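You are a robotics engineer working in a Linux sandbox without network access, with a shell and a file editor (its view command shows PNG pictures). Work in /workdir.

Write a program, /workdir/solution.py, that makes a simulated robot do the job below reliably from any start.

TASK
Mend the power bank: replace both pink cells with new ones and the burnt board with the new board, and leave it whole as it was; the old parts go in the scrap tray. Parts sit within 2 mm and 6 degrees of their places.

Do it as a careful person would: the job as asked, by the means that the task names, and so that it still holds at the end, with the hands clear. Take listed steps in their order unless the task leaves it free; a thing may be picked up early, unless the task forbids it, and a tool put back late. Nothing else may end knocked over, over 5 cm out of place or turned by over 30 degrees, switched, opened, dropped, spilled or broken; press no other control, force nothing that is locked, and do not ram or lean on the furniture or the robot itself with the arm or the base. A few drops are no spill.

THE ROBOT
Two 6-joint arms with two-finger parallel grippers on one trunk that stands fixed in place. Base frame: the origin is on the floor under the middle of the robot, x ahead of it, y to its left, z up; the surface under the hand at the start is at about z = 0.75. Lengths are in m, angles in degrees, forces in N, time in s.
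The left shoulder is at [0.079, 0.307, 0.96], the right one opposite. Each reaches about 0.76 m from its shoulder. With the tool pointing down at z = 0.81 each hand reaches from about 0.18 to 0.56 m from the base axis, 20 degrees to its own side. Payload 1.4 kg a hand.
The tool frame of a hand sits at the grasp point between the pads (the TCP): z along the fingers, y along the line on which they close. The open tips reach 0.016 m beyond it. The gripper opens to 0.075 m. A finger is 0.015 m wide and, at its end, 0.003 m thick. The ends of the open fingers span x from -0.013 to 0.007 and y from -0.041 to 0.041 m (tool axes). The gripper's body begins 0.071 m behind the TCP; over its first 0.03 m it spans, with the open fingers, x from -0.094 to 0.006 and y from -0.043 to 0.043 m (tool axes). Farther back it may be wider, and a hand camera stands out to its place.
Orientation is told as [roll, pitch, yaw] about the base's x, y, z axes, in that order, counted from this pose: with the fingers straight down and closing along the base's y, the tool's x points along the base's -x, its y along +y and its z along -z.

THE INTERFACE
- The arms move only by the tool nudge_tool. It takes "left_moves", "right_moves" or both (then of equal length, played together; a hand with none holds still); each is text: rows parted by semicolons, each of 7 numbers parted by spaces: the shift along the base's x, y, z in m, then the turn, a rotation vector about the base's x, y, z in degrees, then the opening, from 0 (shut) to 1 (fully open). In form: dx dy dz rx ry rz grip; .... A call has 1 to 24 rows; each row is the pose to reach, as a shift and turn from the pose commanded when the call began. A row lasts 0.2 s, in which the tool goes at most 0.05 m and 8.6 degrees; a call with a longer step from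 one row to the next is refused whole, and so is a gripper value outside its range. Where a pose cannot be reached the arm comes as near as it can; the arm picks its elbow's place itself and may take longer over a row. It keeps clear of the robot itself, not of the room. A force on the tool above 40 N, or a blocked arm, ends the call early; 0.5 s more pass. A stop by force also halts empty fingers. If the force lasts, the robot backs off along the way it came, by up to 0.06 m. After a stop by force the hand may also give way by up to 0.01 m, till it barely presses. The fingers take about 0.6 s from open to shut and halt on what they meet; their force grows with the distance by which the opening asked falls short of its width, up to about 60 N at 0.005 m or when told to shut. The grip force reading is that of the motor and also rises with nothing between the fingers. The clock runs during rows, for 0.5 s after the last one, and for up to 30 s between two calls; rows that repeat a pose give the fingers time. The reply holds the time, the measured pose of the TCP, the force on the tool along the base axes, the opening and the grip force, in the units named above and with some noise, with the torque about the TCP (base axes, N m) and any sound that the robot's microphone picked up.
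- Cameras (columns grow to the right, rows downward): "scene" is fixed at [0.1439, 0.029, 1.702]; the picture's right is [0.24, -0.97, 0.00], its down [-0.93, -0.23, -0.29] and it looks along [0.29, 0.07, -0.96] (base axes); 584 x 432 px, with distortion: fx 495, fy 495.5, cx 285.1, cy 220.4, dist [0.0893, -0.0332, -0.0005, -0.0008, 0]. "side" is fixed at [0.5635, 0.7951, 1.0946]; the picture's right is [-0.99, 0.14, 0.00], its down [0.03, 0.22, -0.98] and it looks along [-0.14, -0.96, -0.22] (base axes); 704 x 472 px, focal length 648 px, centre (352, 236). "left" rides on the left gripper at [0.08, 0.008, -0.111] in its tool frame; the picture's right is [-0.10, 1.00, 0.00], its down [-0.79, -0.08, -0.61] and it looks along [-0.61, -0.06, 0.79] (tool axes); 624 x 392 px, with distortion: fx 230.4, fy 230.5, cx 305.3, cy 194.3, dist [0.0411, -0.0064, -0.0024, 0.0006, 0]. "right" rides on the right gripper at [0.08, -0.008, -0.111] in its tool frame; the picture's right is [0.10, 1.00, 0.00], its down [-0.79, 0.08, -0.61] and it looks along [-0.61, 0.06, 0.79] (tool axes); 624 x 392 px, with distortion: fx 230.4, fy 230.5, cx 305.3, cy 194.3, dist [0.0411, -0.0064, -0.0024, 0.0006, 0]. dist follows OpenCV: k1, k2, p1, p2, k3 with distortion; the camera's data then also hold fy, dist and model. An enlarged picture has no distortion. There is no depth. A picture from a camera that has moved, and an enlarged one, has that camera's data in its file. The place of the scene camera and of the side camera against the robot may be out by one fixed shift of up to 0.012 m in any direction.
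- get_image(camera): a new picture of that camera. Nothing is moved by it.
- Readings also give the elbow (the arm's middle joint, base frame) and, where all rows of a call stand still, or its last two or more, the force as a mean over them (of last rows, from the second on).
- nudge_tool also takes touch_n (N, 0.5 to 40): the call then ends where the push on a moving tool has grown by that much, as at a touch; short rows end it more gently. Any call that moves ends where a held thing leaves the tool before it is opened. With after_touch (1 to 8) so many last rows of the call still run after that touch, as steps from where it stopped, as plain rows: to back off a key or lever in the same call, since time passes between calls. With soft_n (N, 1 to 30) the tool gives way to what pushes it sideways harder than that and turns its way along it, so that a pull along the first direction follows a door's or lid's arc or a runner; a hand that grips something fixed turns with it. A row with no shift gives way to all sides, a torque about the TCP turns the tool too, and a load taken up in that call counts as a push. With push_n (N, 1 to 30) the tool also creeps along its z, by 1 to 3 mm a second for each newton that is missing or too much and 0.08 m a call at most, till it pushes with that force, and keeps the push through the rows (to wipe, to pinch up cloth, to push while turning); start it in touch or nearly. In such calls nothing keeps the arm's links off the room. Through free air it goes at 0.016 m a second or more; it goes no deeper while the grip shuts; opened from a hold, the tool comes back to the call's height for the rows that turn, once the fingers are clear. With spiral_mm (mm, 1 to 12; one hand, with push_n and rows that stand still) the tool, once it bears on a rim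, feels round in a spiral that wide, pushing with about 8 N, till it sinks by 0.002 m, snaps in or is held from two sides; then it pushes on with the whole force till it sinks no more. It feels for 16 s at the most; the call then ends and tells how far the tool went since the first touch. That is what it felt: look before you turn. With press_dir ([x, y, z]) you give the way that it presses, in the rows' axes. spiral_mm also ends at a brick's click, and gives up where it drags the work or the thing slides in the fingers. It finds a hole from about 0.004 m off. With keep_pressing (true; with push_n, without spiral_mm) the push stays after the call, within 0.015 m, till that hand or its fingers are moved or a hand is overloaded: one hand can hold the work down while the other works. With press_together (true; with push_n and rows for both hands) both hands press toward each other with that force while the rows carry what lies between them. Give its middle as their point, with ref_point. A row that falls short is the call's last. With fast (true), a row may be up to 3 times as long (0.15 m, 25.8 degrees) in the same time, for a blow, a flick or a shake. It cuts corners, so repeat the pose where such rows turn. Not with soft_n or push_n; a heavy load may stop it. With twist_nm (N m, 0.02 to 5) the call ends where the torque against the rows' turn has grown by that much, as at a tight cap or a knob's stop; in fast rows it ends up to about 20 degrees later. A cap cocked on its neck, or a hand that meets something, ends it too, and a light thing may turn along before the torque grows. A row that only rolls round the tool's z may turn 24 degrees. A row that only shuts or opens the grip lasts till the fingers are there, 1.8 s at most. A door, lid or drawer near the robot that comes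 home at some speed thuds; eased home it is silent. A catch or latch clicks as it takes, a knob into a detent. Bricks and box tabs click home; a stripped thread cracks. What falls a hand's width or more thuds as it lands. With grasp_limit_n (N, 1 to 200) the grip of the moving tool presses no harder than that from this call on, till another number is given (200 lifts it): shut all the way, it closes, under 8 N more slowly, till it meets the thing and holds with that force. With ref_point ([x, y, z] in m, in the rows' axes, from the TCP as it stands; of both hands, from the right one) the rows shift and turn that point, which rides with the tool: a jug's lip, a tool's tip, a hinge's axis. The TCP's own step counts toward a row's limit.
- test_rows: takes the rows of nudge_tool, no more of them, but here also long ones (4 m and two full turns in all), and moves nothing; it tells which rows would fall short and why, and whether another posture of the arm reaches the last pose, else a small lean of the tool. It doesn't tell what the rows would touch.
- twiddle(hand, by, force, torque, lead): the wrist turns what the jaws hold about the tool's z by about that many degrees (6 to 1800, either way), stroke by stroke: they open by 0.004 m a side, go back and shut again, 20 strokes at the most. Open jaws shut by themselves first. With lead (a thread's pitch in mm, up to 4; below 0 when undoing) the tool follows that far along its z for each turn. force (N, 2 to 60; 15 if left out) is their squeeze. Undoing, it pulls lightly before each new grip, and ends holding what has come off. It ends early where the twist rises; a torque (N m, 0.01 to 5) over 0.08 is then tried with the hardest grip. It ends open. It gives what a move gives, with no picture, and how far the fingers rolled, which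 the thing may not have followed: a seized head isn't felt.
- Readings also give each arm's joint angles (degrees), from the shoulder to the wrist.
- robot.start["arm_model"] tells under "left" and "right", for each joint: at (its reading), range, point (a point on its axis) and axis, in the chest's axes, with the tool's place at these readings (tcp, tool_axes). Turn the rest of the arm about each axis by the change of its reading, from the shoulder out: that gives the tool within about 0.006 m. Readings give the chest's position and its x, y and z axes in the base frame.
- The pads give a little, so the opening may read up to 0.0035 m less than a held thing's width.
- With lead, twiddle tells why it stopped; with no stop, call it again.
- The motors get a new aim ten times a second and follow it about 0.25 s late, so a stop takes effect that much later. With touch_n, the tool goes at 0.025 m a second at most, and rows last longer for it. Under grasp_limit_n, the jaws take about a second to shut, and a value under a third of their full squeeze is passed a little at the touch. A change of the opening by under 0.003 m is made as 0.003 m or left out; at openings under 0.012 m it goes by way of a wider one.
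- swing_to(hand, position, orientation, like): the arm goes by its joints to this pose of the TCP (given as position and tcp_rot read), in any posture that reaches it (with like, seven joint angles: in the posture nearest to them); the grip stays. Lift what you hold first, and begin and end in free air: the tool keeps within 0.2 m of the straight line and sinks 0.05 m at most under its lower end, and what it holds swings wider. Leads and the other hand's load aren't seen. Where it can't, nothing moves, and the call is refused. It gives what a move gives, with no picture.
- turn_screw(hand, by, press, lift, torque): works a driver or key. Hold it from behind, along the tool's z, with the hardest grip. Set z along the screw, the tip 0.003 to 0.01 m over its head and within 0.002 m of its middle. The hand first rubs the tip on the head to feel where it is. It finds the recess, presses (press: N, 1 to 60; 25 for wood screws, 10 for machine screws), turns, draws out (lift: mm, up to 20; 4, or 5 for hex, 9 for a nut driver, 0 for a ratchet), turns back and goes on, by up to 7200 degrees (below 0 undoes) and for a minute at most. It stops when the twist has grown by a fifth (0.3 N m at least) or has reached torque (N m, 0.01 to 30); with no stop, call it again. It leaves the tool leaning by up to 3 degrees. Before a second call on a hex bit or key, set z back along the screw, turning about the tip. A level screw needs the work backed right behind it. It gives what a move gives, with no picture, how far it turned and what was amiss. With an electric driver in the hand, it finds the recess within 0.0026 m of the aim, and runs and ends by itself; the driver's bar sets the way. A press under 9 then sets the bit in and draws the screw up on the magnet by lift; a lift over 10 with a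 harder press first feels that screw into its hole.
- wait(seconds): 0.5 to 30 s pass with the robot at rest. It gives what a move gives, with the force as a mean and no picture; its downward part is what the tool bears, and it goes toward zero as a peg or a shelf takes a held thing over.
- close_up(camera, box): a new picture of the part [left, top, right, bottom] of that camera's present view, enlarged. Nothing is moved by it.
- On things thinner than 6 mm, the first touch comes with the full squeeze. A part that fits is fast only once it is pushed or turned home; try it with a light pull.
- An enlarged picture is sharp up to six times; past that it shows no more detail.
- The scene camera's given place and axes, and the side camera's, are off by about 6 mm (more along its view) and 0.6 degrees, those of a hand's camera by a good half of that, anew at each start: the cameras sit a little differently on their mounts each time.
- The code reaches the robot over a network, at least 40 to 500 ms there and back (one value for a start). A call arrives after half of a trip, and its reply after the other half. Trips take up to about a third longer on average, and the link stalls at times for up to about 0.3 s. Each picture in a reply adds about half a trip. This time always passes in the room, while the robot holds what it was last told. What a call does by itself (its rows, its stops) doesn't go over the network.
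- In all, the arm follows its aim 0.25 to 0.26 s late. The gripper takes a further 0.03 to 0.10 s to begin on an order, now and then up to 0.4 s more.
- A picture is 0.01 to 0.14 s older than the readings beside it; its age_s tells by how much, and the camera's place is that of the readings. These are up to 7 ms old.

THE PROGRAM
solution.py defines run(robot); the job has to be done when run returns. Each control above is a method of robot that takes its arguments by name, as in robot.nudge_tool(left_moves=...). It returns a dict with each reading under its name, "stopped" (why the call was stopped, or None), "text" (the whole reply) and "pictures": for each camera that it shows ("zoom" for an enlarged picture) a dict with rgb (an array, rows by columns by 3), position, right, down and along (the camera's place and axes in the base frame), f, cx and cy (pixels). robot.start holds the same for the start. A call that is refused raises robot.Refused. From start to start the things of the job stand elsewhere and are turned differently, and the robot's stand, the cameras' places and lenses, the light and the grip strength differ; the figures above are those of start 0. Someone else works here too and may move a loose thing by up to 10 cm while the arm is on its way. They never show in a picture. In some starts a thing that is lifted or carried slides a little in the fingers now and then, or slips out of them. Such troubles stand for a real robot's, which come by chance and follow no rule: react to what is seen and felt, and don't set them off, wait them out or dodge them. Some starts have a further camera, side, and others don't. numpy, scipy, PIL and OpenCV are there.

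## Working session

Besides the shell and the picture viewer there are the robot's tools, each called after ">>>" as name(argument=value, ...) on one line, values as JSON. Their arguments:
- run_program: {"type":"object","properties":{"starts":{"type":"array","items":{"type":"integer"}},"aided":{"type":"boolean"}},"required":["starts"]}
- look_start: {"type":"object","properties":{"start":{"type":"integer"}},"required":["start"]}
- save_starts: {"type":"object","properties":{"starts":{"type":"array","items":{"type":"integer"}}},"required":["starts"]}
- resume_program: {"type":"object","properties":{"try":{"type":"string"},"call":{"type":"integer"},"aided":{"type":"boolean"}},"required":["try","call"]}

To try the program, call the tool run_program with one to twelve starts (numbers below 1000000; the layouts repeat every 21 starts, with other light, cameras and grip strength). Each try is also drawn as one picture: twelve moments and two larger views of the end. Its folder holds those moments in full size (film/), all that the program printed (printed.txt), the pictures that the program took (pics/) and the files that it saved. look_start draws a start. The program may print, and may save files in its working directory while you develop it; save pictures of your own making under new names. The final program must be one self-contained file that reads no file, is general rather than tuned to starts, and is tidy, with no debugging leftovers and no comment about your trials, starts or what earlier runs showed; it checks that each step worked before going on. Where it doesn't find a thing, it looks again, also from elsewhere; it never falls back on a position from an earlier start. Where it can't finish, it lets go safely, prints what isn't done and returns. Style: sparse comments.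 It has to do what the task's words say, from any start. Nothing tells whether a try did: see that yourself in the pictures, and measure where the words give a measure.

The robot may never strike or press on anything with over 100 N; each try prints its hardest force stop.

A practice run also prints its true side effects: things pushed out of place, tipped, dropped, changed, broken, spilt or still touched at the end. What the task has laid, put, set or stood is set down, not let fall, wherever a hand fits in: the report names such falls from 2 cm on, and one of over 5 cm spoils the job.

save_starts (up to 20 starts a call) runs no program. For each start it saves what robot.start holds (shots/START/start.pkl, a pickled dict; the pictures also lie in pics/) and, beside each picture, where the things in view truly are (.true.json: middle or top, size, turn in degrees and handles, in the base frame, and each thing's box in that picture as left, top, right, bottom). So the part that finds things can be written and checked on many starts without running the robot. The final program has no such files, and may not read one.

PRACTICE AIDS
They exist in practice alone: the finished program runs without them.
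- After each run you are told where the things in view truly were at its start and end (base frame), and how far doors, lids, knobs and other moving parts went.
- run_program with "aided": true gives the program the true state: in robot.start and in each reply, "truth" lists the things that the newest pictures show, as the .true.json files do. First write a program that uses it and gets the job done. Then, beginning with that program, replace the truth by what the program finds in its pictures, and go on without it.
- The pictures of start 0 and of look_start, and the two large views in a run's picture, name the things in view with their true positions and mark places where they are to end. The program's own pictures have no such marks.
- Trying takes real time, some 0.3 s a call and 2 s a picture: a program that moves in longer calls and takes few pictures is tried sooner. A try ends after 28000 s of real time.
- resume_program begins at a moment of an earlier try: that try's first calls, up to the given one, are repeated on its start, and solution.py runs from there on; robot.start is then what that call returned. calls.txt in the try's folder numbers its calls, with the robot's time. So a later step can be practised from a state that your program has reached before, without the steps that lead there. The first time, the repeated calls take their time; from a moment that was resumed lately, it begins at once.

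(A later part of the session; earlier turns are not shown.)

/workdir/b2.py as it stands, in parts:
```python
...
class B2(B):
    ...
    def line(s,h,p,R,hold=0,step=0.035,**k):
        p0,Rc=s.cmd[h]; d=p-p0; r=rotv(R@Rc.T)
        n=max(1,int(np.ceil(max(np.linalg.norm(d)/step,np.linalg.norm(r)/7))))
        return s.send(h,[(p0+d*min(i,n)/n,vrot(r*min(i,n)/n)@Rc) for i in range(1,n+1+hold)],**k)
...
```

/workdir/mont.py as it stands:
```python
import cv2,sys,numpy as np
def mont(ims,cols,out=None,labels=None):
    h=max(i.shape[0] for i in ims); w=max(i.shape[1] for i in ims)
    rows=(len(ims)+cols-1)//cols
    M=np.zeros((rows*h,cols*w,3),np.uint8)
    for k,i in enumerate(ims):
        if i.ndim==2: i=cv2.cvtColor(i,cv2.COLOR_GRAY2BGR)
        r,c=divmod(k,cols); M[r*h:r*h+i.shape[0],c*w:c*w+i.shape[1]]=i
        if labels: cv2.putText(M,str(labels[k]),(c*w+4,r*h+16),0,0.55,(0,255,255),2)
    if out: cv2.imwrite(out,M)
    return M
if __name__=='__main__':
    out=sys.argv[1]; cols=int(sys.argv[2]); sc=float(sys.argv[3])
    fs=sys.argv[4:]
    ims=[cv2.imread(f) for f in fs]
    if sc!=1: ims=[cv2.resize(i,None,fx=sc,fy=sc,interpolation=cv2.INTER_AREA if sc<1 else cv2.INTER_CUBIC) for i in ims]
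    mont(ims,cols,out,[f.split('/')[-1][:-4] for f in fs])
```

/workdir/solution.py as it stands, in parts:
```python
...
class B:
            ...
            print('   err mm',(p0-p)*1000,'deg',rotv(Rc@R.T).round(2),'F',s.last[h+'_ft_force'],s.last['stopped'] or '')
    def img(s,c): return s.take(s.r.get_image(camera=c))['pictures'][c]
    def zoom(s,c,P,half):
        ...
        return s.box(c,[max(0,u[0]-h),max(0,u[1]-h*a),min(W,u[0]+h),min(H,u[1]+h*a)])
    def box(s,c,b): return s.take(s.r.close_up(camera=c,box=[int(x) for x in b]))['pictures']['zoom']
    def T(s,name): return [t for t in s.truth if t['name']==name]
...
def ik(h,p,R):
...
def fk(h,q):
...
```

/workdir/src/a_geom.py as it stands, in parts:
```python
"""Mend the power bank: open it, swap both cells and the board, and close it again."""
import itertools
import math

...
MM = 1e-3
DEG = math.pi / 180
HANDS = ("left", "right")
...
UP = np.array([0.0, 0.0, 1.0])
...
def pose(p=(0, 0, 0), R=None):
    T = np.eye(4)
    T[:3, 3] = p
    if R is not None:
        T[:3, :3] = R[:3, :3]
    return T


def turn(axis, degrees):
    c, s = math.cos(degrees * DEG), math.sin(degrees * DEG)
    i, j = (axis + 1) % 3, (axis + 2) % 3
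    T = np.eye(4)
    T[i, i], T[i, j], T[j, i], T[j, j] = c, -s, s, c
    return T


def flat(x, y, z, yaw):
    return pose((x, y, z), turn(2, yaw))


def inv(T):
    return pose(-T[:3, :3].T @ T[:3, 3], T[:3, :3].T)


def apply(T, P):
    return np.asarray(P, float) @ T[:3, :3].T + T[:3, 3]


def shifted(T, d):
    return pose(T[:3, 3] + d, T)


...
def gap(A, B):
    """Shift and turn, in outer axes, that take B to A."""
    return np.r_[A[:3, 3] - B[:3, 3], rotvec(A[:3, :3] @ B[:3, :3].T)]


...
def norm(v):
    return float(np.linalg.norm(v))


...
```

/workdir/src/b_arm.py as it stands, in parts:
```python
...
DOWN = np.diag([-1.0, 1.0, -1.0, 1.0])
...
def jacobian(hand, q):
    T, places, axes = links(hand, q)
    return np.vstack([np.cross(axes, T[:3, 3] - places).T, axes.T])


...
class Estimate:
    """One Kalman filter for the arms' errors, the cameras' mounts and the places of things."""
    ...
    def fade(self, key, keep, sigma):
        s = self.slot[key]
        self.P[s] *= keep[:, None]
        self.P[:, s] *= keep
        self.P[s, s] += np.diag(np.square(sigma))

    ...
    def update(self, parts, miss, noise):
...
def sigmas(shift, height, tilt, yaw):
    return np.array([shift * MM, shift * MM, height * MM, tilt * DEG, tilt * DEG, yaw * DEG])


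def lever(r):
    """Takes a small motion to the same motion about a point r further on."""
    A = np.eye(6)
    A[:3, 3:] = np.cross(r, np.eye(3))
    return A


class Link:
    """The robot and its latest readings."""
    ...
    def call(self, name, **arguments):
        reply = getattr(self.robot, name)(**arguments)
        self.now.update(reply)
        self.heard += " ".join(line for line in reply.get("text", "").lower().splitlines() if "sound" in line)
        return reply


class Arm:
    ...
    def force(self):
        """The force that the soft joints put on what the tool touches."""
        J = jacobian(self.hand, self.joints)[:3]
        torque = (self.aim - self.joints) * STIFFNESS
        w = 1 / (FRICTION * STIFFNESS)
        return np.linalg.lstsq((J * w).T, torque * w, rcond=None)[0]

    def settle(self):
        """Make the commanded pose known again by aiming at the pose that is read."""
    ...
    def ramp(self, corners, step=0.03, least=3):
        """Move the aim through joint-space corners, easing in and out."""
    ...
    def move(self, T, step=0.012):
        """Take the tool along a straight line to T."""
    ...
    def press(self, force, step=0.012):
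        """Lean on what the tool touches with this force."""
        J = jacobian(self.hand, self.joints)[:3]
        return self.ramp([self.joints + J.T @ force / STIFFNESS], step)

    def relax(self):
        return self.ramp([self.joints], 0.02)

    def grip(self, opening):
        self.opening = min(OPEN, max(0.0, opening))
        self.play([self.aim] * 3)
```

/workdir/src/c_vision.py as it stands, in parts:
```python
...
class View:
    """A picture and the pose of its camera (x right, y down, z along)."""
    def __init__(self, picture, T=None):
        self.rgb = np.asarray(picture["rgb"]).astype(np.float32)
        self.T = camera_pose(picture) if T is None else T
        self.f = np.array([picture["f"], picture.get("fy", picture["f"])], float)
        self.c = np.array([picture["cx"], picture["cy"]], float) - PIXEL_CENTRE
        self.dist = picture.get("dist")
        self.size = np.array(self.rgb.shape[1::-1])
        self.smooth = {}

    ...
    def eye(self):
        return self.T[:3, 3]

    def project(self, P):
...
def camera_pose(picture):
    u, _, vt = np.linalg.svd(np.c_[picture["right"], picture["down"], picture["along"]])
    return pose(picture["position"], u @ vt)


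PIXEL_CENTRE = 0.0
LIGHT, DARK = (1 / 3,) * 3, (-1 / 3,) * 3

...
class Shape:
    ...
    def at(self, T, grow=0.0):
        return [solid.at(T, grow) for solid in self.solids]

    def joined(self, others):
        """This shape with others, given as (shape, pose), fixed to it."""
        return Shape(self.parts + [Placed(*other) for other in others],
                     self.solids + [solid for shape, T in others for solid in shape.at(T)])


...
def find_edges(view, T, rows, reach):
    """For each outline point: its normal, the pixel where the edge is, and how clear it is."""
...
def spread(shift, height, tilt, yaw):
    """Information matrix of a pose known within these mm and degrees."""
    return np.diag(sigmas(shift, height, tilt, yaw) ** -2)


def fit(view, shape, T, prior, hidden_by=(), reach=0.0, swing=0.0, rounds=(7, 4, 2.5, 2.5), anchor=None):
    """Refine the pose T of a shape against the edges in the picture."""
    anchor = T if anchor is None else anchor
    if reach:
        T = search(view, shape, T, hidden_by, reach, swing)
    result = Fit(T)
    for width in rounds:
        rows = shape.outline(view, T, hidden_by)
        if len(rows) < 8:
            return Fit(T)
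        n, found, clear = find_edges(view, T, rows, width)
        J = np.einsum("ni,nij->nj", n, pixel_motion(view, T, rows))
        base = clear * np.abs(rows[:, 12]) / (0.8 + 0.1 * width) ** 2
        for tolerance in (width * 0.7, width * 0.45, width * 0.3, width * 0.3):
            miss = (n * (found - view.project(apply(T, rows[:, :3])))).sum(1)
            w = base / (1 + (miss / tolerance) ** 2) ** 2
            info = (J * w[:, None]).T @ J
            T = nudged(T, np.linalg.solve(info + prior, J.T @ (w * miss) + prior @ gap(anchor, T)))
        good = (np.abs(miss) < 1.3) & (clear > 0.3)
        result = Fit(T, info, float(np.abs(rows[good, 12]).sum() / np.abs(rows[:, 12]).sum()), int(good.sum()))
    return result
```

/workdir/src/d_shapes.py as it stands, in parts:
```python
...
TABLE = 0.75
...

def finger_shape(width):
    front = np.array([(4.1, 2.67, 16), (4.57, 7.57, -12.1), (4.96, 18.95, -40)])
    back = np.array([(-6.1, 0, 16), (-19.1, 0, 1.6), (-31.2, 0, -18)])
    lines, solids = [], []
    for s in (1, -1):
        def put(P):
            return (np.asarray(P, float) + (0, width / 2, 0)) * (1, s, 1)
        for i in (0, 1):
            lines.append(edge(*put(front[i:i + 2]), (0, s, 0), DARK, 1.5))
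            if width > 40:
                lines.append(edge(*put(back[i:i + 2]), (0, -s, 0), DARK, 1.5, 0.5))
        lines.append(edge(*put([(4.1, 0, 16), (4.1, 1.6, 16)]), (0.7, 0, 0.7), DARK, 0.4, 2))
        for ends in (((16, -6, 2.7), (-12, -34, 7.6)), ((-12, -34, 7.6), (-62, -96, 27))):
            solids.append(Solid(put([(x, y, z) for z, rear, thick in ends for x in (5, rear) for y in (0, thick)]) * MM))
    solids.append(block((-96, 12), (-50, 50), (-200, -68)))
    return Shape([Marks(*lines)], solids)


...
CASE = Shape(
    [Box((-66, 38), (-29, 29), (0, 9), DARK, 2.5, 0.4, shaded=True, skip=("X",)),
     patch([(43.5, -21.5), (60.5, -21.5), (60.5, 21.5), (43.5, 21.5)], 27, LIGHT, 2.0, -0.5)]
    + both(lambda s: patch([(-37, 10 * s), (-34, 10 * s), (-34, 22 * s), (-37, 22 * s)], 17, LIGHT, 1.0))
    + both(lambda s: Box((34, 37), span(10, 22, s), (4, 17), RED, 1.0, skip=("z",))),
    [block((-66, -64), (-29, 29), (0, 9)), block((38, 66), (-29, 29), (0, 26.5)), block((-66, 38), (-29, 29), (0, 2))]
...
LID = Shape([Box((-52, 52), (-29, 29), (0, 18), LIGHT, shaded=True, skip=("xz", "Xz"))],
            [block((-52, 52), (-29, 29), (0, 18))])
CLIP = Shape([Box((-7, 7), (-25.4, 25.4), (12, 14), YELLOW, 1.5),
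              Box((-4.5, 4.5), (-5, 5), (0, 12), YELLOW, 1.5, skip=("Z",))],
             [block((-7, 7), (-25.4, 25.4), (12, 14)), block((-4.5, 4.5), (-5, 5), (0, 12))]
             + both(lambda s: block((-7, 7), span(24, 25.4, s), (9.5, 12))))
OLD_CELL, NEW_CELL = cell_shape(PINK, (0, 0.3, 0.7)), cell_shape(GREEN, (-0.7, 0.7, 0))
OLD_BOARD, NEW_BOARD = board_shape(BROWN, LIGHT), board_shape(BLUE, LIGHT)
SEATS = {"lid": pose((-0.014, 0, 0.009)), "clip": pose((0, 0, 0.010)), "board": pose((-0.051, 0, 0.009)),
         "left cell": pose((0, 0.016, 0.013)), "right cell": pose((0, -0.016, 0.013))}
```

```bash
cd /workdir && cat > src/e_sight.py <<'EOF'


# ---------------------------------------------------------------- keeping track of things

class Thing:
    """Something on the bench: loose, seated in the case, or in a hand."""

    def __init__(self, name, shape):
        self.name, self.shape = name, shape
        self.seat = self.arm = self.in_hand = None


class Sight:
    def __init__(self, robot):
        self.link, self.estimate = Link(robot), Estimate()
        self.arms = {hand: Arm(self.link, self.estimate, hand) for hand in HANDS}
        self.case = Thing("power bank", CASE)
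        self.things = []
        self.lenses = {}
        for camera in ("scene",) + HANDS:
            picture = (robot.start.get("pictures") or {}).get(camera)
            if picture is None:
                picture = self.link.call("get_image", camera=camera)["pictures"][camera]
            lens = View(picture)
            if camera in HANDS:
                lens.T = inv(self.arms[camera].reading) @ lens.T
            self.lenses[camera] = lens
        self.estimate.set("scene", self.lenses["scene"].T, sigmas(7, 10, 0.7, 0.7))

    def where(self, thing):
        if thing.arm:
            return thing.arm.T @ thing.in_hand
        if thing.seat:
            return self.estimate.value[self.case] @ SEATS[thing.seat]
        return self.estimate.value[thing]

    def note(self, thing, T, sigma):
        """The thing now lies loose at about T."""
        if thing.arm:
            thing.arm.load = None
        thing.seat = thing.arm = None
        self.estimate.set(thing, T, sigma)
        if thing not in self.things:
            self.things.append(thing)

    def shape_of(self, thing):
        if thing is not self.case:
            return thing.shape
        seated = [t for t in self.things if t.seat]
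        shown = [t for t in seated if t.seat == "lid"] or seated
        return CASE.joined([(t.shape, SEATS[t.seat]) for t in shown])

    def placed(self, camera, given):
        """The true pose of a camera, from the one that its picture gives."""
        if camera == "scene":
            return self.estimate.value["scene"] @ inv(self.lenses["scene"].T) @ given
        arm = self.arms[camera]
        return arm.T @ self.estimate.value[camera, "mount"] @ inv(arm.reading) @ given

    def lens(self, camera, tool=None):
        """The view of a camera as it stands, or with its hand at the pose tool; it holds no new picture."""
        view = copy.copy(self.lenses[camera])
        if camera == "scene":
            view.T = self.estimate.value["scene"]
        else:
            view.T = (self.arms[camera].T if tool is None else tool) @ self.estimate.value[camera, "mount"] @ view.T
        return view

    def snap(self, camera, points=None, margin=0.01):
        """A new picture, enlarged to the given points."""
        if points is None:
            picture = self.link.call("get_image", camera=camera)["pictures"][camera]
        else:
            lens = self.lens(camera)
            u = lens.project(points)
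            room = margin * lens.f[0] / norm(np.mean(points, 0) - lens.eye)
            low, high = np.maximum(u.min(0) - room, 0), np.minimum(u.max(0) + room, lens.size)
            half = lens.size * np.clip(((high - low) / lens.size).max(), 1 / 6, 1) / 2
            middle = np.clip((low + high) / 2, half, lens.size - half)
            box = [int(v) for v in np.r_[middle - half, middle + half]]
            picture = self.link.call("close_up", camera=camera, box=box)["pictures"]["zoom"]
        view = View(picture, self.placed(camera, camera_pose(picture)))
        view.camera = camera
        return view

    def blockers(self, thing):
        solids = []
        for arm in self.arms.values():
            solids += finger_shape(round(arm.width)).at(arm.T, 1.0 * MM)
        near = self.where(thing)[:3, 3]
        for other in self.things:
            if other is not thing and not (other.seat and thing is self.case):
                T = self.where(other)
                if norm(T[:3, 3] - near) < 0.16:
                    solids += other.shape.at(T, 0.8 * MM if other.arm else 0.0)
        return solids

    def errors(self, camera, thing):
        """How the filter's unknowns move a thing against the camera."""
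        p = self.where(thing)[:3, 3]
        if camera == "scene":
            return {thing: np.eye(6), "scene": -lever(p - self.estimate.value["scene"][:3, 3])}
        arm = self.arms[camera]
        T = arm.T
        A = lever(p - T[:3, 3])
        joints = -A @ jacobian(camera, arm.q) * DEG
        return {thing: np.eye(6), (camera, "zero"): joints, (camera, "play"): joints,
                (camera, "mount"): -A @ np.kron(np.eye(2), T[:3, :3])}

    def learn(self, parts, found, T, prior, noise):
        spread_ = np.linalg.inv(found.info + spread(500, 500, 500, 500))
        miss = spread_ @ (found.info + prior) @ gap(found.T, T)
        self.estimate.update(parts, miss, spread_ + np.diag(noise ** 2))

    def measure(self, view, thing, stray=0.3, need=0.55):
        """Fit a loose thing, which may have strayed by so many mm, and tell the filter; True if it was seen."""
        key, T = thing, self.where(thing)
        self.estimate.fade(key, np.ones(6), sigmas(stray, 0, 0, stray * 0.7))
        parts = self.errors(view.camera, thing)
        doubt = self.estimate.doubt(parts)
        prior = np.linalg.inv(doubt + np.diag(sigmas(0.5, 0.5, 0.3, 0.3) ** 2))
        lateral = math.sqrt(doubt[:3, :3].trace())
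        shape, hidden = self.shape_of(thing), self.blockers(thing)
        found = fit(view, shape, T, prior, hidden, reach=min(0.03, 2 * lateral + MM),
                    swing=min(15.0, 2.5 * math.sqrt(doubt[5, 5]) / DEG), rounds=WIDE if lateral > 3 * MM else CLOSE)
        self.last_fit = (view, shape, found, hidden)
        if found.share < need or found.count < 25:
            return False
        far = norm(T[:3, 3] - view.eye)
        self.learn(parts, found, T, prior, sigmas(0.1 + 0.6 * far, 0.15 + 1.5 * far, 0.4, 0.1))
        view.T = self.placed(view.camera, view.given)
        return True

    def look(self, camera, thing, stray=0.3):
        T = self.where(thing)
        doubt = self.estimate.doubt(self.errors(camera, thing))
        margin = 0.006 + 2 * math.sqrt(doubt[:3, :3].trace()) + 2 * stray * MM
        return self.measure(self.snap(camera, apply(T, self.shape_of(thing).corners), margin), thing, stray)

    def measure_held(self, view, thing, sigma):
        """Fit a thing between the fingers; True if it was seen there."""
        tool = thing.arm.T
        T = tool @ thing.in_hand
        axes = np.kron(np.eye(2), tool[:3, :3])
        prior = axes @ np.diag(sigma ** -2) @ axes.T
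        hidden = self.blockers(thing)
        found = fit(view, thing.shape, T, prior, hidden, reach=2.5 * sigma[0], swing=0,
                    rounds=WIDE if sigma[0] > MM else CLOSE)
        self.last_fit = (view, thing.shape, found, hidden)
        if found.share < 0.5 or found.count < 20:
            return False
        thing.in_hand = inv(tool) @ found.T
        return True

    def see_fingers(self, arm):
        """Find how the hand's camera sits, from the outline of the fingers."""
        key = arm.hand, "mount"
        shape = finger_shape(round(arm.width, 1))
        view = self.snap(arm.hand, apply(arm.T, [(0.004, y, z) for y in (-0.05, 0.05) for z in (0.016, -0.03)]))
        view.T = inv(arm.T) @ view.T
        doubt = self.estimate.doubt({key: np.eye(6)})
        prior = np.linalg.inv(doubt + np.diag(sigmas(0.3, 0.3, 0.1, 0.1) ** 2))
        outline = Shape(shape.parts, shape.solids[-1:])
        found = fit(view, outline, np.eye(4), prior, reach=2.5 * math.sqrt(doubt[1, 1]) + MM,
                    rounds=(14, 10) + WIDE)
        self.last_fit = (view, outline, found, ())
        if found.share < 0.6:
            return False
        self.learn({key: -np.eye(6)}, found, np.eye(4), prior, sigmas(0.2, 0.2, 0.3, 0.3))
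        return True
EOF
python3 - <<'EOF'
import re
s=open('/workdir/src/a_geom.py').read()
s=s.replace('import itertools\n','import copy\nimport functools\nimport itertools\n'); open('/workdir/src/a_geom.py','w').write(s)
s=open('/workdir/src/d_shapes.py').read()
s=s.replace('def finger_shape','@functools.lru_cache(None)\ndef finger_shape'); open('/workdir/src/d_shapes.py','w').write(s)
s=open('/workdir/src/c_vision.py').read()
s=s.replace("        self.T = camera_pose(picture) if T is None else T\n","        self.given = camera_pose(picture)\n        self.T = self.given if T is None else T\n")
s=s.replace("LIGHT, DARK =","WIDE, CLOSE = (9, 6, 4, 2.5, 2.5), (5, 3, 2.5)\nLIGHT, DARK =").replace("rounds=(7, 4, 2.5, 2.5), anchor=None","rounds=CLOSE").replace("anchor = T if anchor is None else anchor","anchor = T")
open('/workdir/src/c_vision.py','w').write(s)
EOF
cat > devhook.py <<'EOF'


# ======== DEV ONLY
import pickle, os, time
np.set_printoptions(precision=2, suppress=True, linewidth=170)
S6 = np.array([1e3] * 3 + [1 / DEG] * 3)
DEV = {"n": 0, "log": []}
def dev_draw(view, shape, T, hid):
    im = (255 * (np.clip(view.rgb[:, :, ::-1], 0, 255) / 255) ** .65).astype(np.uint8).copy()
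    rows = shape.outline(view, T, hid)
    if len(rows):
        n, found, clear = find_edges(view, T, rows, 2.5)
        u = view.project(apply(T, rows[:, :3])); miss = np.abs((n * (found - u)).sum(1))
        for a, m, c in zip(u, miss, clear):
            cv2.circle(im, tuple(int(v) for v in np.round(a * 8)), 8, (0, 255, 0) if m < 1.3 and c > .3 else (255, 0, 255), -1, cv2.LINE_AA, 3)
    return im
_fit = fit
def fit(view, shape, T, prior, hidden_by=(), **k):
    r = _fit(view, shape, T, prior, hidden_by, **k)
    DEV["n"] += 1
    import sys
    fr = sys._getframe(1); th = fr.f_locals.get("thing"); name = fr.f_code.co_name + ":" + (th.name if th else "")
    im = dev_draw(view, shape, r.T, hidden_by)
    cv2.putText(im, "%d %s %.2f" % (DEV["n"], name, r.share), (3, 14), 0, .5, (0, 255, 255))
    cv2.imwrite("f%04d.jpg" % DEV["n"], im, [1, 85])
    print("   fit", DEV["n"], "c%d" % DEV.get("calls", 0), getattr(view, "camera", ""), name, "%.2f" % r.share, r.count, (gap(r.T, T) * S6).round(1))
    if DEV.get("keep"):
        pic = dict(rgb=view.rgb.astype(np.uint8), f=view.f[0], fy=view.f[1], cx=view.c[0], cy=view.c[1], dist=view.dist,
                   position=view.T[:3, 3], right=view.T[:3, 0], down=view.T[:3, 1], along=view.T[:3, 2])
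        pickle.dump(dict(name=name, pic=pic, T0=T, T=r.T, prior=prior, k=k, hid=[(s.corners, s.planes) for s in hidden_by],
                         seats=[(t.name, t.seat) for t in DEV["sight"].things if t.seat]), open("f%04d.pkl" % DEV["n"], "wb"))
    return r
_call = Link.call
def call(self, name, **a):
    r = _call(self, name, **a); DEV["calls"] = DEV.get("calls", 0) + 1
    if r.get("truth"): DEV["truth"] = r["truth"]
    known = ("clock", "left_", "right_", "chest")
    extra = [l for l in r.get("text", "").splitlines() if not l.startswith(known)] if name not in ("close_up", "get_image") else []
    if extra or r.get("stopped"): print("  >> c%d" % DEV["calls"], name, r.get("stopped"), extra)
    return r
Link.call = call
_init = Sight.__init__
def init(self, robot):
    DEV["sight"] = self; DEV["truth"] = robot.start.get("truth"); _init(self, robot)
Sight.__init__ = init
def true(name):
    return [t for t in DEV["truth"] or [] if t["name"] == name]
EOF
cat > build.sh <<'EOF'
#!/bin/sh
# build.sh final | dev | e (experiment)
cd /workdir
case $1 in
final) cat src/*.py > solution.py;;
dev) cat src/*.py devhook.py > solution.py;;
e) cat src/*.py devhook.py e.py > solution.py;;
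esac
python3 -c "import ast;ast.parse(open('solution.py').read())"
EOF
chmod +x build.sh
cat > e.py <<'EOF'
def tool(x,y,z,tilt,yaw=0):
    T=turn(2,yaw)@turn(1,tilt)@DOWN; T[:3,3]=np.array([x,y,z])*MM-T[:3,:3]@[0,0,TIP*MM]; return T
def go(a,T): a.ramp([ik(a.hand,T)[0]-a.error])
def servo(s,a,thing,rel,tol=.8,n=5):
    for i in range(n):
        a.move(s.where(thing)@rel); s.look(a.hand,thing)
        e=gap(s.where(thing)@rel,a.T)*S6; print('  servo',e.round(1))
        if norm(e[:3])<tol: break
def hold(s,R):
    rel=pose((.052,0,.027))@turn(2,90)@turn(0,45)@DOWN@pose((0,0,-TIP*MM))
    R.grip(0); go(R,shifted(s.where(s.case)@rel,UP*.06)); s.look('right',s.case)
    servo(s,R,s.case,shifted(rel,UP*.006),1.5,3)
    R.move(shifted(s.where(s.case)@rel,-UP*.006)); print('touch',gap(s.where(s.case)@rel,R.T)*S6,R.force)
    q=R.joints; R.press(-25*UP); print('pressed',gap(s.where(s.case)@rel,R.T)*S6,R.force); return q
def unhold(s,R,q):
    R.ramp([q]); R.move(shifted(R.T,UP*.06)); go(R,pose((.25,-.35,.95))@DOWN)
def pull(s,L,th,n=12):
    T0=L.T; a0=fk(L.hand,L.aim)
    for i in range(1,n):
        L.ramp([ik(L.hand,shifted(a0,UP*.006*i))[0]]); d=gap(L.T,T0)*S6; print('  pull',i*6,d.round(1),L.force.round(1),L.width)
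        if d[2]>10: break
    th.in_hand=inv(T0)@s.where(th); th.seat=None; th.arm=L; L.load=th
def run(robot):
    s=Sight(robot); DEV['keep']=1; L,R=s.arms['left'],s.arms['right']
    t=true('power bank case')[0]; s.note(s.case,flat(*t['centre'][:2],TABLE,t['yaw']),sigmas(10,.2,.1,2))
    P={}
    for n,sh,seat in(('lid',LID,'lid'),('clip',CLIP,'clip'),('c1',OLD_CELL,'left cell'),('c2',OLD_CELL,'right cell'),('b',OLD_BOARD,'board')):
        th=P[n]=Thing(n,sh); th.seat=seat; s.things.append(th)
    for a in(L,R):
        a.settle(); s.see_fingers(a); a.grip(25); s.see_fingers(a); a.grip(75); print(gap(s.estimate.value[a.hand,'mount'],np.eye(4))*S6)
    go(R,pose((.25,-.35,.95))@DOWN); go(L,pose((.25,.35,.95))@DOWN); s.look('scene',s.case)
    C=lambda:s.where(s.case)
    for rel in(tool(20,0,110,0),tool(20,0,90,-20,30),tool(0,0,60,-20)): go(L,C()@rel); s.look('left',s.case)
    q=hold(s,R)
    for z in(45,30,17): servo(s,L,s.case,tool(-5,0,z,-20),1.2,3)
    L.grip(0); print('grip',L.width); s.look('left',s.case)
    pull(s,L,P['lid']); L.move(shifted(L.T,UP*.02))
    s.measure_held(s.snap('left',apply(s.where(P['lid']),LID.corners)),P['lid'],sigmas(2,2,3,3))
    unhold(s,R,q)
    spot=C()@pose((-.01,.085*(1 if C()[0,1]>0 else -1),0)); 
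    go(L,shifted(spot,UP*.05)@inv(P['lid'].in_hand))
    for z in(10,4,0,-4): L.move(shifted(spot,UP*z*MM)@inv(P['lid'].in_hand)); print('set',z,gap(s.where(P['lid']),spot)*S6,L.force)
    L.relax(); L.grip(75); s.note(P['lid'],spot,sigmas(2,.2,.1,2)); L.move(shifted(L.T,UP*.05)); s.look('left',P['lid'])
    go(L,C()@tool(0,0,60,-20)); s.look('left',s.case,2); L.grip(62)
    q=hold(s,R)
    for z in(40,28,20): servo(s,L,s.case,tool(0,0,z,-20),1.,3)
    L.grip(0); print('grip',L.width); pull(s,L,P['clip']); L.move(shifted(L.T,UP*.02))
    s.measure_held(s.snap('left',apply(s.where(P['clip']),CLIP.corners)),P['clip'],sigmas(2,2,5,3))
    spot=s.where(P['lid'])@pose((0,0,.018))
    go(L,shifted(spot,UP*.04)@inv(P['clip'].in_hand))
    for z in(10,4,0,-3): L.move(shifted(spot,UP*z*MM)@inv(P['clip'].in_hand)); print('set',z,gap(s.where(P['clip']),spot)*S6,L.force)
    L.relax(); L.grip(62); s.note(P['clip'],spot,sigmas(2,.2,.1,2)); L.move(shifted(L.T,UP*.04)); s.look('left',P['clip'])
    print('CALLS',DEV['calls'])
    L.grip(55); go(L,C()@tool(-55,0,50,-20)); s.look('left',s.case,1)
    for z in(30,20,12): servo(s,L,s.case,tool(-55,0,z,-20),1.,3)
    L.grip(0); print('grip',L.width); pull(s,L,P['b']); L.move(shifted(L.T,UP*.02))
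    s.measure_held(s.snap('left',apply(s.where(P['b']),OLD_BOARD.corners)),P['b'],sigmas(2,2,5,3))
    s.look('left',s.case)
    pickle.dump((s.estimate.value[s.case],s.estimate.value['left','zero']),open('log.pkl','wb'))
EOF
./build.sh e
```

```text
(no output)
```

>>> run_program(starts=[9], aided=true)

```text
start 9: the program crashed; ended at 64 s after 53 calls; force stops 0; side effects: pb lid is still touched; picture: runs/018_start9/film.png
truly, at the start (base frame, m): power bank case middle [0.412, -0.057, 0.763], turned -92.0 degrees; new board middle [0.439, 0.094, 0.766], turned -70.0 degrees; new green cell middle [0.559, -0.13, 0.759], turned 34.0 degrees; new green cell middle [0.282, 0.107, 0.759], turned -116.0 degrees; white power bank lid middle [0.412, -0.043, 0.768], turned -92.0 degrees; burnt board middle [0.413, -0.006, 0.763], turned -92.0 degrees; scrap tray top [0.405, -0.215, 0.754], turned -90.0 degrees; red scrap tray middle [0.405, -0.215, 0.765], turned -90.0 degrees; white spares tray middle [0.414, 0.128, 0.756], turned -70.0 degrees; large water bottle middle [0.638, -0.371, 0.907], turned -50.0 degrees; blue bottle cap middle [0.638, -0.371, 1.061], turned -50.0 degrees; warmer switch middle [0.587, 0.064, 0.783], slid to -0.0 (shut 0.0, open 0.016)
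truly, at the end (base frame, m): power bank case middle [0.412, -0.055, 0.763], turned -92.0 degrees; new board middle [0.439, 0.094, 0.766], turned -70.0 degrees; new green cell middle [0.559, -0.13, 0.759], turned 34.0 degrees; new green cell middle [0.282, 0.107, 0.759], turned -116.0 degrees; yellow cell clip middle [0.412, -0.055, 0.767], turned -92.0 degrees; white power bank lid middle [0.494, -0.049, 0.826], turned -92.0 degrees; pink cell middle [0.428, -0.055, 0.763], turned -92.0 degrees; pink cell middle [0.396, -0.054, 0.763], turned -92.0 degrees; burnt board middle [0.414, -0.004, 0.763], turned -92.0 degrees; scrap tray top [0.405, -0.215, 0.754], turned -90.0 degrees; warmer switch middle [0.587, 0.064, 0.783], slid to -0.0 (shut 0.0, open 0.016); red scrap tray middle [0.405, -0.215, 0.765], turned -90.0 degrees; white spares tray middle [0.414, 0.128, 0.756], turned -70.0 degrees; screen warmer middle [0.67, 0.13, 0.785], turned -90.0 degrees; white glue spreader middle [0.75, -0.111, 0.753], turned -82.0 degrees; glue tin lid middle [0.82, -0.1, 0.767], turned -90.0 degrees
truly, parts that move: warmer switch slides from 0 (shut) to 16 (open) mm: -0 at the start, -0 to -0 on the way, -0 at the end
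power bank 0.93 244 [ 0.   0.2 -0.2  0.   0.2  0. ]
  servo [ 0.6 -1.3  1.2  0.  -0.3 -0.2]
  >> c38 nudge_tool None ["left joints allow a turn about the tool's z of: [70.0, -170.0]"]
   fit 16 c39 left measure:power bank 0.93 245 [-1.  -1.1  0.3  0.   0.1 -0.2]
  servo [-1.6 -0.2  0.2 -0.1  0.3 -0. ]
  >> c40 nudge_tool None ["left joints allow a turn about the tool's z of: [70.0, -170.0]"]
   fit 17 c41 left measure:power bank 0.89 228 [-0.4  0.1 -0.3  0.1  0.1 -0. ]
  servo [ 0.3 -0.5  0.2 -0.  -0.1  0. ]
  >> c42 nudge_tool None ["left joints allow a turn about the tool's z of: [70.0, -170.0]"]
grip 57.2
   fit 18 c43 left measure:power bank 0.87 198 [-0.3 -0.3  0.1  0.1  0.  -0. ]
  >> c44 nudge_tool None ["left joints allow a turn about the tool's z of: [70.0, -170.0]"]
  pull 6 [ 0.1 -0.   0.2  0.   0.  -0. ] [-0.5  0.4  1.9] 57.2
  >> c45 nudge_tool None ["left joints allow a turn about the tool's z of: [70.0, -170.0]"]
  pull 12 [-0.1 -0.   0.3  0.1  0.1 -0. ] [-0.9  0.9  3.8] 57.2
  >> c46 nudge_tool None ["left joints allow a turn about the tool's z of: [70.0, -170.0]", 'heard: pop']
  pull 18 [-1.7  1.   6.1  0.4  0.5 -0.1] [-0.6  0.6  3.3] 57.2
  >> c47 nudge_tool None ["left joints allow a turn about the tool's z of: [70.0, -170.0]"]
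  pull 24 [-1.2  1.4 14.8  0.3  0.4 -0.1] [-0.5  0.4  2.8] 57.2
  >> c48 nudge_tool None ["left joints allow a turn about the tool's z of: [70.0, -170.0]"]
   fit 19 c49 left measure_held:lid 0.99 145 [-0.1  0.   0.  -0.   0.2 -0. ]
  >> c50 nudge_tool None ["right joints allow a turn about the tool's z of: [100.0, -140.0]"]
  >> c51 nudge_tool None ["right joints allow a turn about the tool's z of: [100.0, -140.0]"]
  >> c52 nudge_tool None ["right joints allow a turn about the tool's z of: [140.0, -110.0]"]
  >> c53 nudge_tool None ["left joints allow a turn about the tool's z of: [60.0, 0.0]"]
Traceback (most recent call last):
  File "solution.py", line 1003, in run
    for z in(10,4,0,-4): L.move(shifted(spot,UP*z*MM)@inv(P['lid'].in_hand)); print('set',z,gap(s.where(P['lid']),spot)*S6,L.force)
                         ~~~~~~^^^^^^^^^^^^^^^^^^^^^^^^^^^^^^^^^^^^^^^^^^^^^
  File "solution.py", line 364, in move
    raise Trouble("a pose is out of reach")
<run_path>.Trouble: a pose is out of reach
```

```bash
cd /workdir && grep -v "joints allow a turn about the tool's z of: \[[-0-9., ]*\]\"\]$" runs/018_start9/printed.txt | head -48; cat > fm.py <<'EOF'
import sys,cv2
from mont import mont
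run=sys.argv[1]; cols=int(sys.argv[2]); sc=float(sys.argv[3]); ids=[]
for a in sys.argv[4:]:
    if '-' in a: x,y=a.split('-'); ids+=range(int(x),int(y)+1)
    else: ids.append(int(a))
ims=[cv2.imread(f'runs/{run}/f{i:04d}.jpg') for i in ids]
mont([cv2.resize(i,(int(624*sc),int(i.shape[0]*624*sc/i.shape[1])),interpolation=cv2.INTER_AREA) for i in ims if i is not None],cols,'v/a.png')
EOF
python3 fm.py 018_start9 3 1 1 2 5 6 9 11 13 17 19
```

```text
   fit 1 c2 left see_fingers: 0.98 131 [ 0.8 -0.8 -1.9 -0.2 -0.4  0. ]
   fit 2 c4 left see_fingers: 0.99 83 [ 0.3 -0.  -0.2  0.  -0.1  0. ]
[-0.96  0.83  2.01  0.13  0.32 -0.03]
   fit 3 c7 right see_fingers: 0.95 133 [-2.4 -1.2  3.1  0.2 -0.4 -0.1]
   fit 4 c9 right see_fingers: 1.00 84 [-0.1  0.2  0.1 -0.1 -0.2  0. ]
[ 2.4   1.05 -3.13 -0.1   0.33 -0.01]
   fit 5 c13 scene measure:power bank 0.84 145 [-13.9 -14.4   0.1  -0.4   0.4  -0.2]
   fit 6 c16 left measure:power bank 0.88 191 [ 8.2 12.2  0.3  1.8  0.8 -0.7]
   fit 7 c18 left measure:power bank 0.11 23 [ 4.4 -1.   2.8 -0.7 -0.4  0.3]
   fit 8 c20 left measure:power bank 0.92 226 [-0.5  0.9 -0.4 -0.   1.2  0.3]
   fit 9 c23 right measure:power bank 0.85 220 [-4.6 15.8  3.4 -0.2  0.1 -1.3]
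   fit 10 c25 right measure:power bank 0.86 281 [-1.6  0.1 -0.5  0.4 -0.5  0.2]
  servo [-0.4 -1.3 -0.  -0.2 -0.8  0.2]
touch [-0.3  -2.24 -1.83 -0.99 -0.34  0.01] [ 0.85  1.14 -2.67]
pressed [ 0.5   0.23  3.87 -0.07 -0.23  0.07] [ -0.44  -0.4  -23.69]
   fit 11 c29 left measure:power bank 0.94 251 [1.4 1.7 0.  0.  0.6 0.3]
  servo [ 2.3  0.3  0.5 -0.1  0.2  0.5]
   fit 12 c31 left measure:power bank 0.94 249 [ 0.2  0.5 -0.3  0.1  0.4  0.2]
  servo [ 0.8  0.3  1.5 -0.2 -0.2  0.1]
   fit 13 c33 left measure:power bank 0.93 246 [ 0.1  0.1  0.1  0.1  0.2 -0. ]
  servo [ 0.7 -0.1  2.4 -0.1  0.1  0.1]
   fit 14 c35 left measure:power bank 0.93 247 [ 0.4  0.5 -0.4  0.1  0.2  0.1]
  servo [ 0.3  0.1 -2.4  0.3  0.2 -0.2]
   fit 15 c37 left measure:power bank 0.93 244 [ 0.   0.2 -0.2  0.   0.2  0. ]
  servo [ 0.6 -1.3  1.2  0.  -0.3 -0.2]
   fit 16 c39 left measure:power bank 0.93 245 [-1.  -1.1  0.3  0.   0.1 -0.2]
  servo [-1.6 -0.2  0.2 -0.1  0.3 -0. ]
   fit 17 c41 left measure:power bank 0.89 228 [-0.4  0.1 -0.3  0.1  0.1 -0. ]
  servo [ 0.3 -0.5  0.2 -0.  -0.1  0. ]
grip 57.2
   fit 18 c43 left measure:power bank 0.87 198 [-0.3 -0.3  0.1  0.1  0.  -0. ]
  pull 6 [ 0.1 -0.   0.2  0.   0.  -0. ] [-0.5  0.4  1.9] 57.2
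  pull 12 [-0.1 -0.   0.3  0.1  0.1 -0. ] [-0.9  0.9  3.8] 57.2
  >> c46 nudge_tool None ["left joints allow a turn about the tool's z of: [70.0, -170.0]", 'heard: pop']
  pull 18 [-1.7  1.   6.1  0.4  0.5 -0.1] [-0.6  0.6  3.3] 57.2
  pull 24 [-1.2  1.4 14.8  0.3  0.4 -0.1] [-0.5  0.4  2.8] 57.2
   fit 19 c49 left measure_held:lid 0.99 145 [-0.1  0.   0.  -0.   0.2 -0. ]
Traceback (most recent call last):
  File "solution.py", line 1003, in run
    for z in(10,4,0,-4): L.move(shifted(spot,UP*z*MM)@inv(P['lid'].in_hand)); print('set',z,gap(s.where(P['lid']),spot)*S6,L.force)
                         ~~~~~~^^^^^^^^^^^^^^^^^^^^^^^^^^^^^^^^^^^^^^^^^^^^^
  File "solution.py", line 364, in move
    raise Trouble("a pose is out of reach")
<run_path>.Trouble: a pose is out of reach
```

View /workdir/v/a.png

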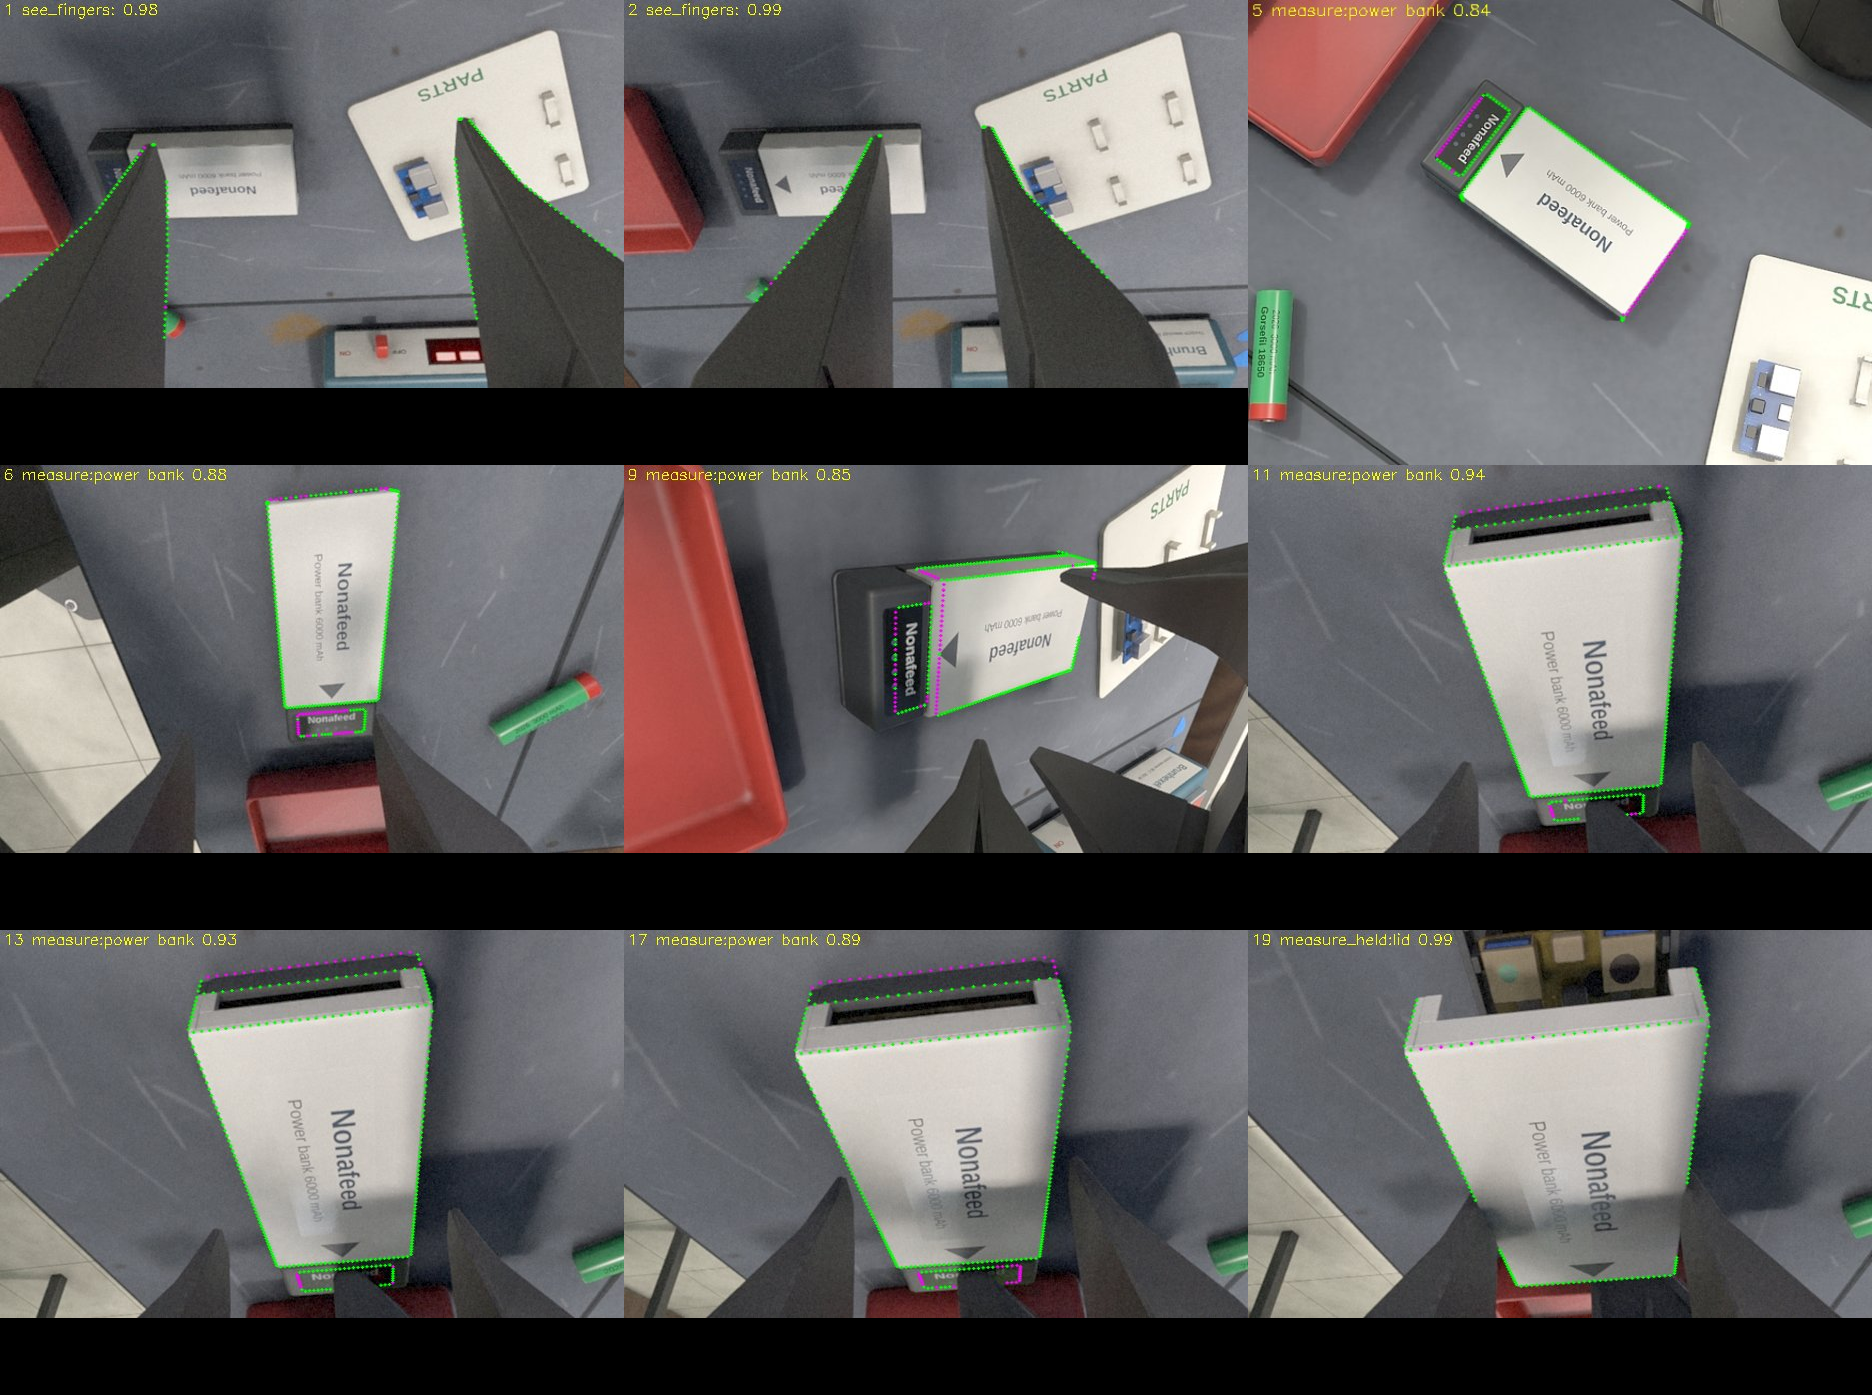

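```bash
cd /workdir && python3 - <<'EOF'
s=open('src/b_arm.py').read()
s=s.replace('''" ".join(line for line in reply.get("text", "").lower().splitlines() if "sound" in line)''','''"".join(line for line in reply.get("text", "").splitlines() if line.startswith("heard"))''')
open('src/b_arm.py','w').write(s)
s=open('devhook.py').read()
s=s.replace('known = ("clock", "left_", "right_", "chest")','known = ("clock", "left_", "right_", "chest", "left joints", "right joints")')
open('devhook.py','w').write(s)
s=open('e.py').read()
s=s.replace("(1 if C()[0,1]>0 else -1)","(-1 if C()[0,1]>0 else 1)")
s=s.replace("    pickle.dump((s.est","""    def away(th,spot):
        go(L,shifted(spot,UP*.05)@inv(th.in_hand))
        for z in(10,2,-3): L.move(shifted(spot,UP*z*MM)@inv(th.in_hand)); print('set',z,gap(s.where(th),spot)*S6,L.force)
        L.relax(); L.grip(L.width+10); s.note(th,spot,sigmas(2,.2,.1,2)); L.move(shifted(L.T,UP*.05)); s.look('left',th)
    away(P['b'],C()@pose((-.095,-.03,0)))
    for n,y,spot in(('c1',16,(-.1,-.08,.009)),('c2',-16,(-.17,.1,.009))):
        L.grip(25); go(L,C()@tool(-8,y,50,-20)); s.look('left',s.case,1)
        for z in(30,20,10): servo(s,L,s.case,tool(-8,y,z,-20),1.,3)
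        L.grip(0); print('grip',L.width); pull(s,L,P[n]); L.move(shifted(L.T,UP*.02))
        s.measure_held(s.snap('left',apply(s.where(P[n]),OLD_CELL.corners)),P[n],sigmas(2,2,5,3)); s.look('left',s.case)
        away(P[n],C()@pose(spot))
    unhold(s,R,q); L.grip(75)
    for rel in(tool(20,0,110,0),tool(20,0,60,-20,30),tool(10,0,60,-20,-30),tool(0,0,40,-20),tool(-10,0,40,-40),tool(40,0,40,10)): go(L,C()@rel); s.look('left',s.case)
    go(L,pose((.25,.35,.95))@DOWN); s.look('scene',s.case)
    for rel in(tool(-20,0,90,0,180),tool(-20,0,60,-20,150),tool(-10,0,60,-10,210),tool(-30,0,40,-20,180),tool(0,-20,40,-20,90)): go(R,C()@rel); s.look('right',s.case)
    pickle.dump((s.est""")
open('e.py','w').write(s)
EOF
./build.sh e
```

```text
(no output)
```

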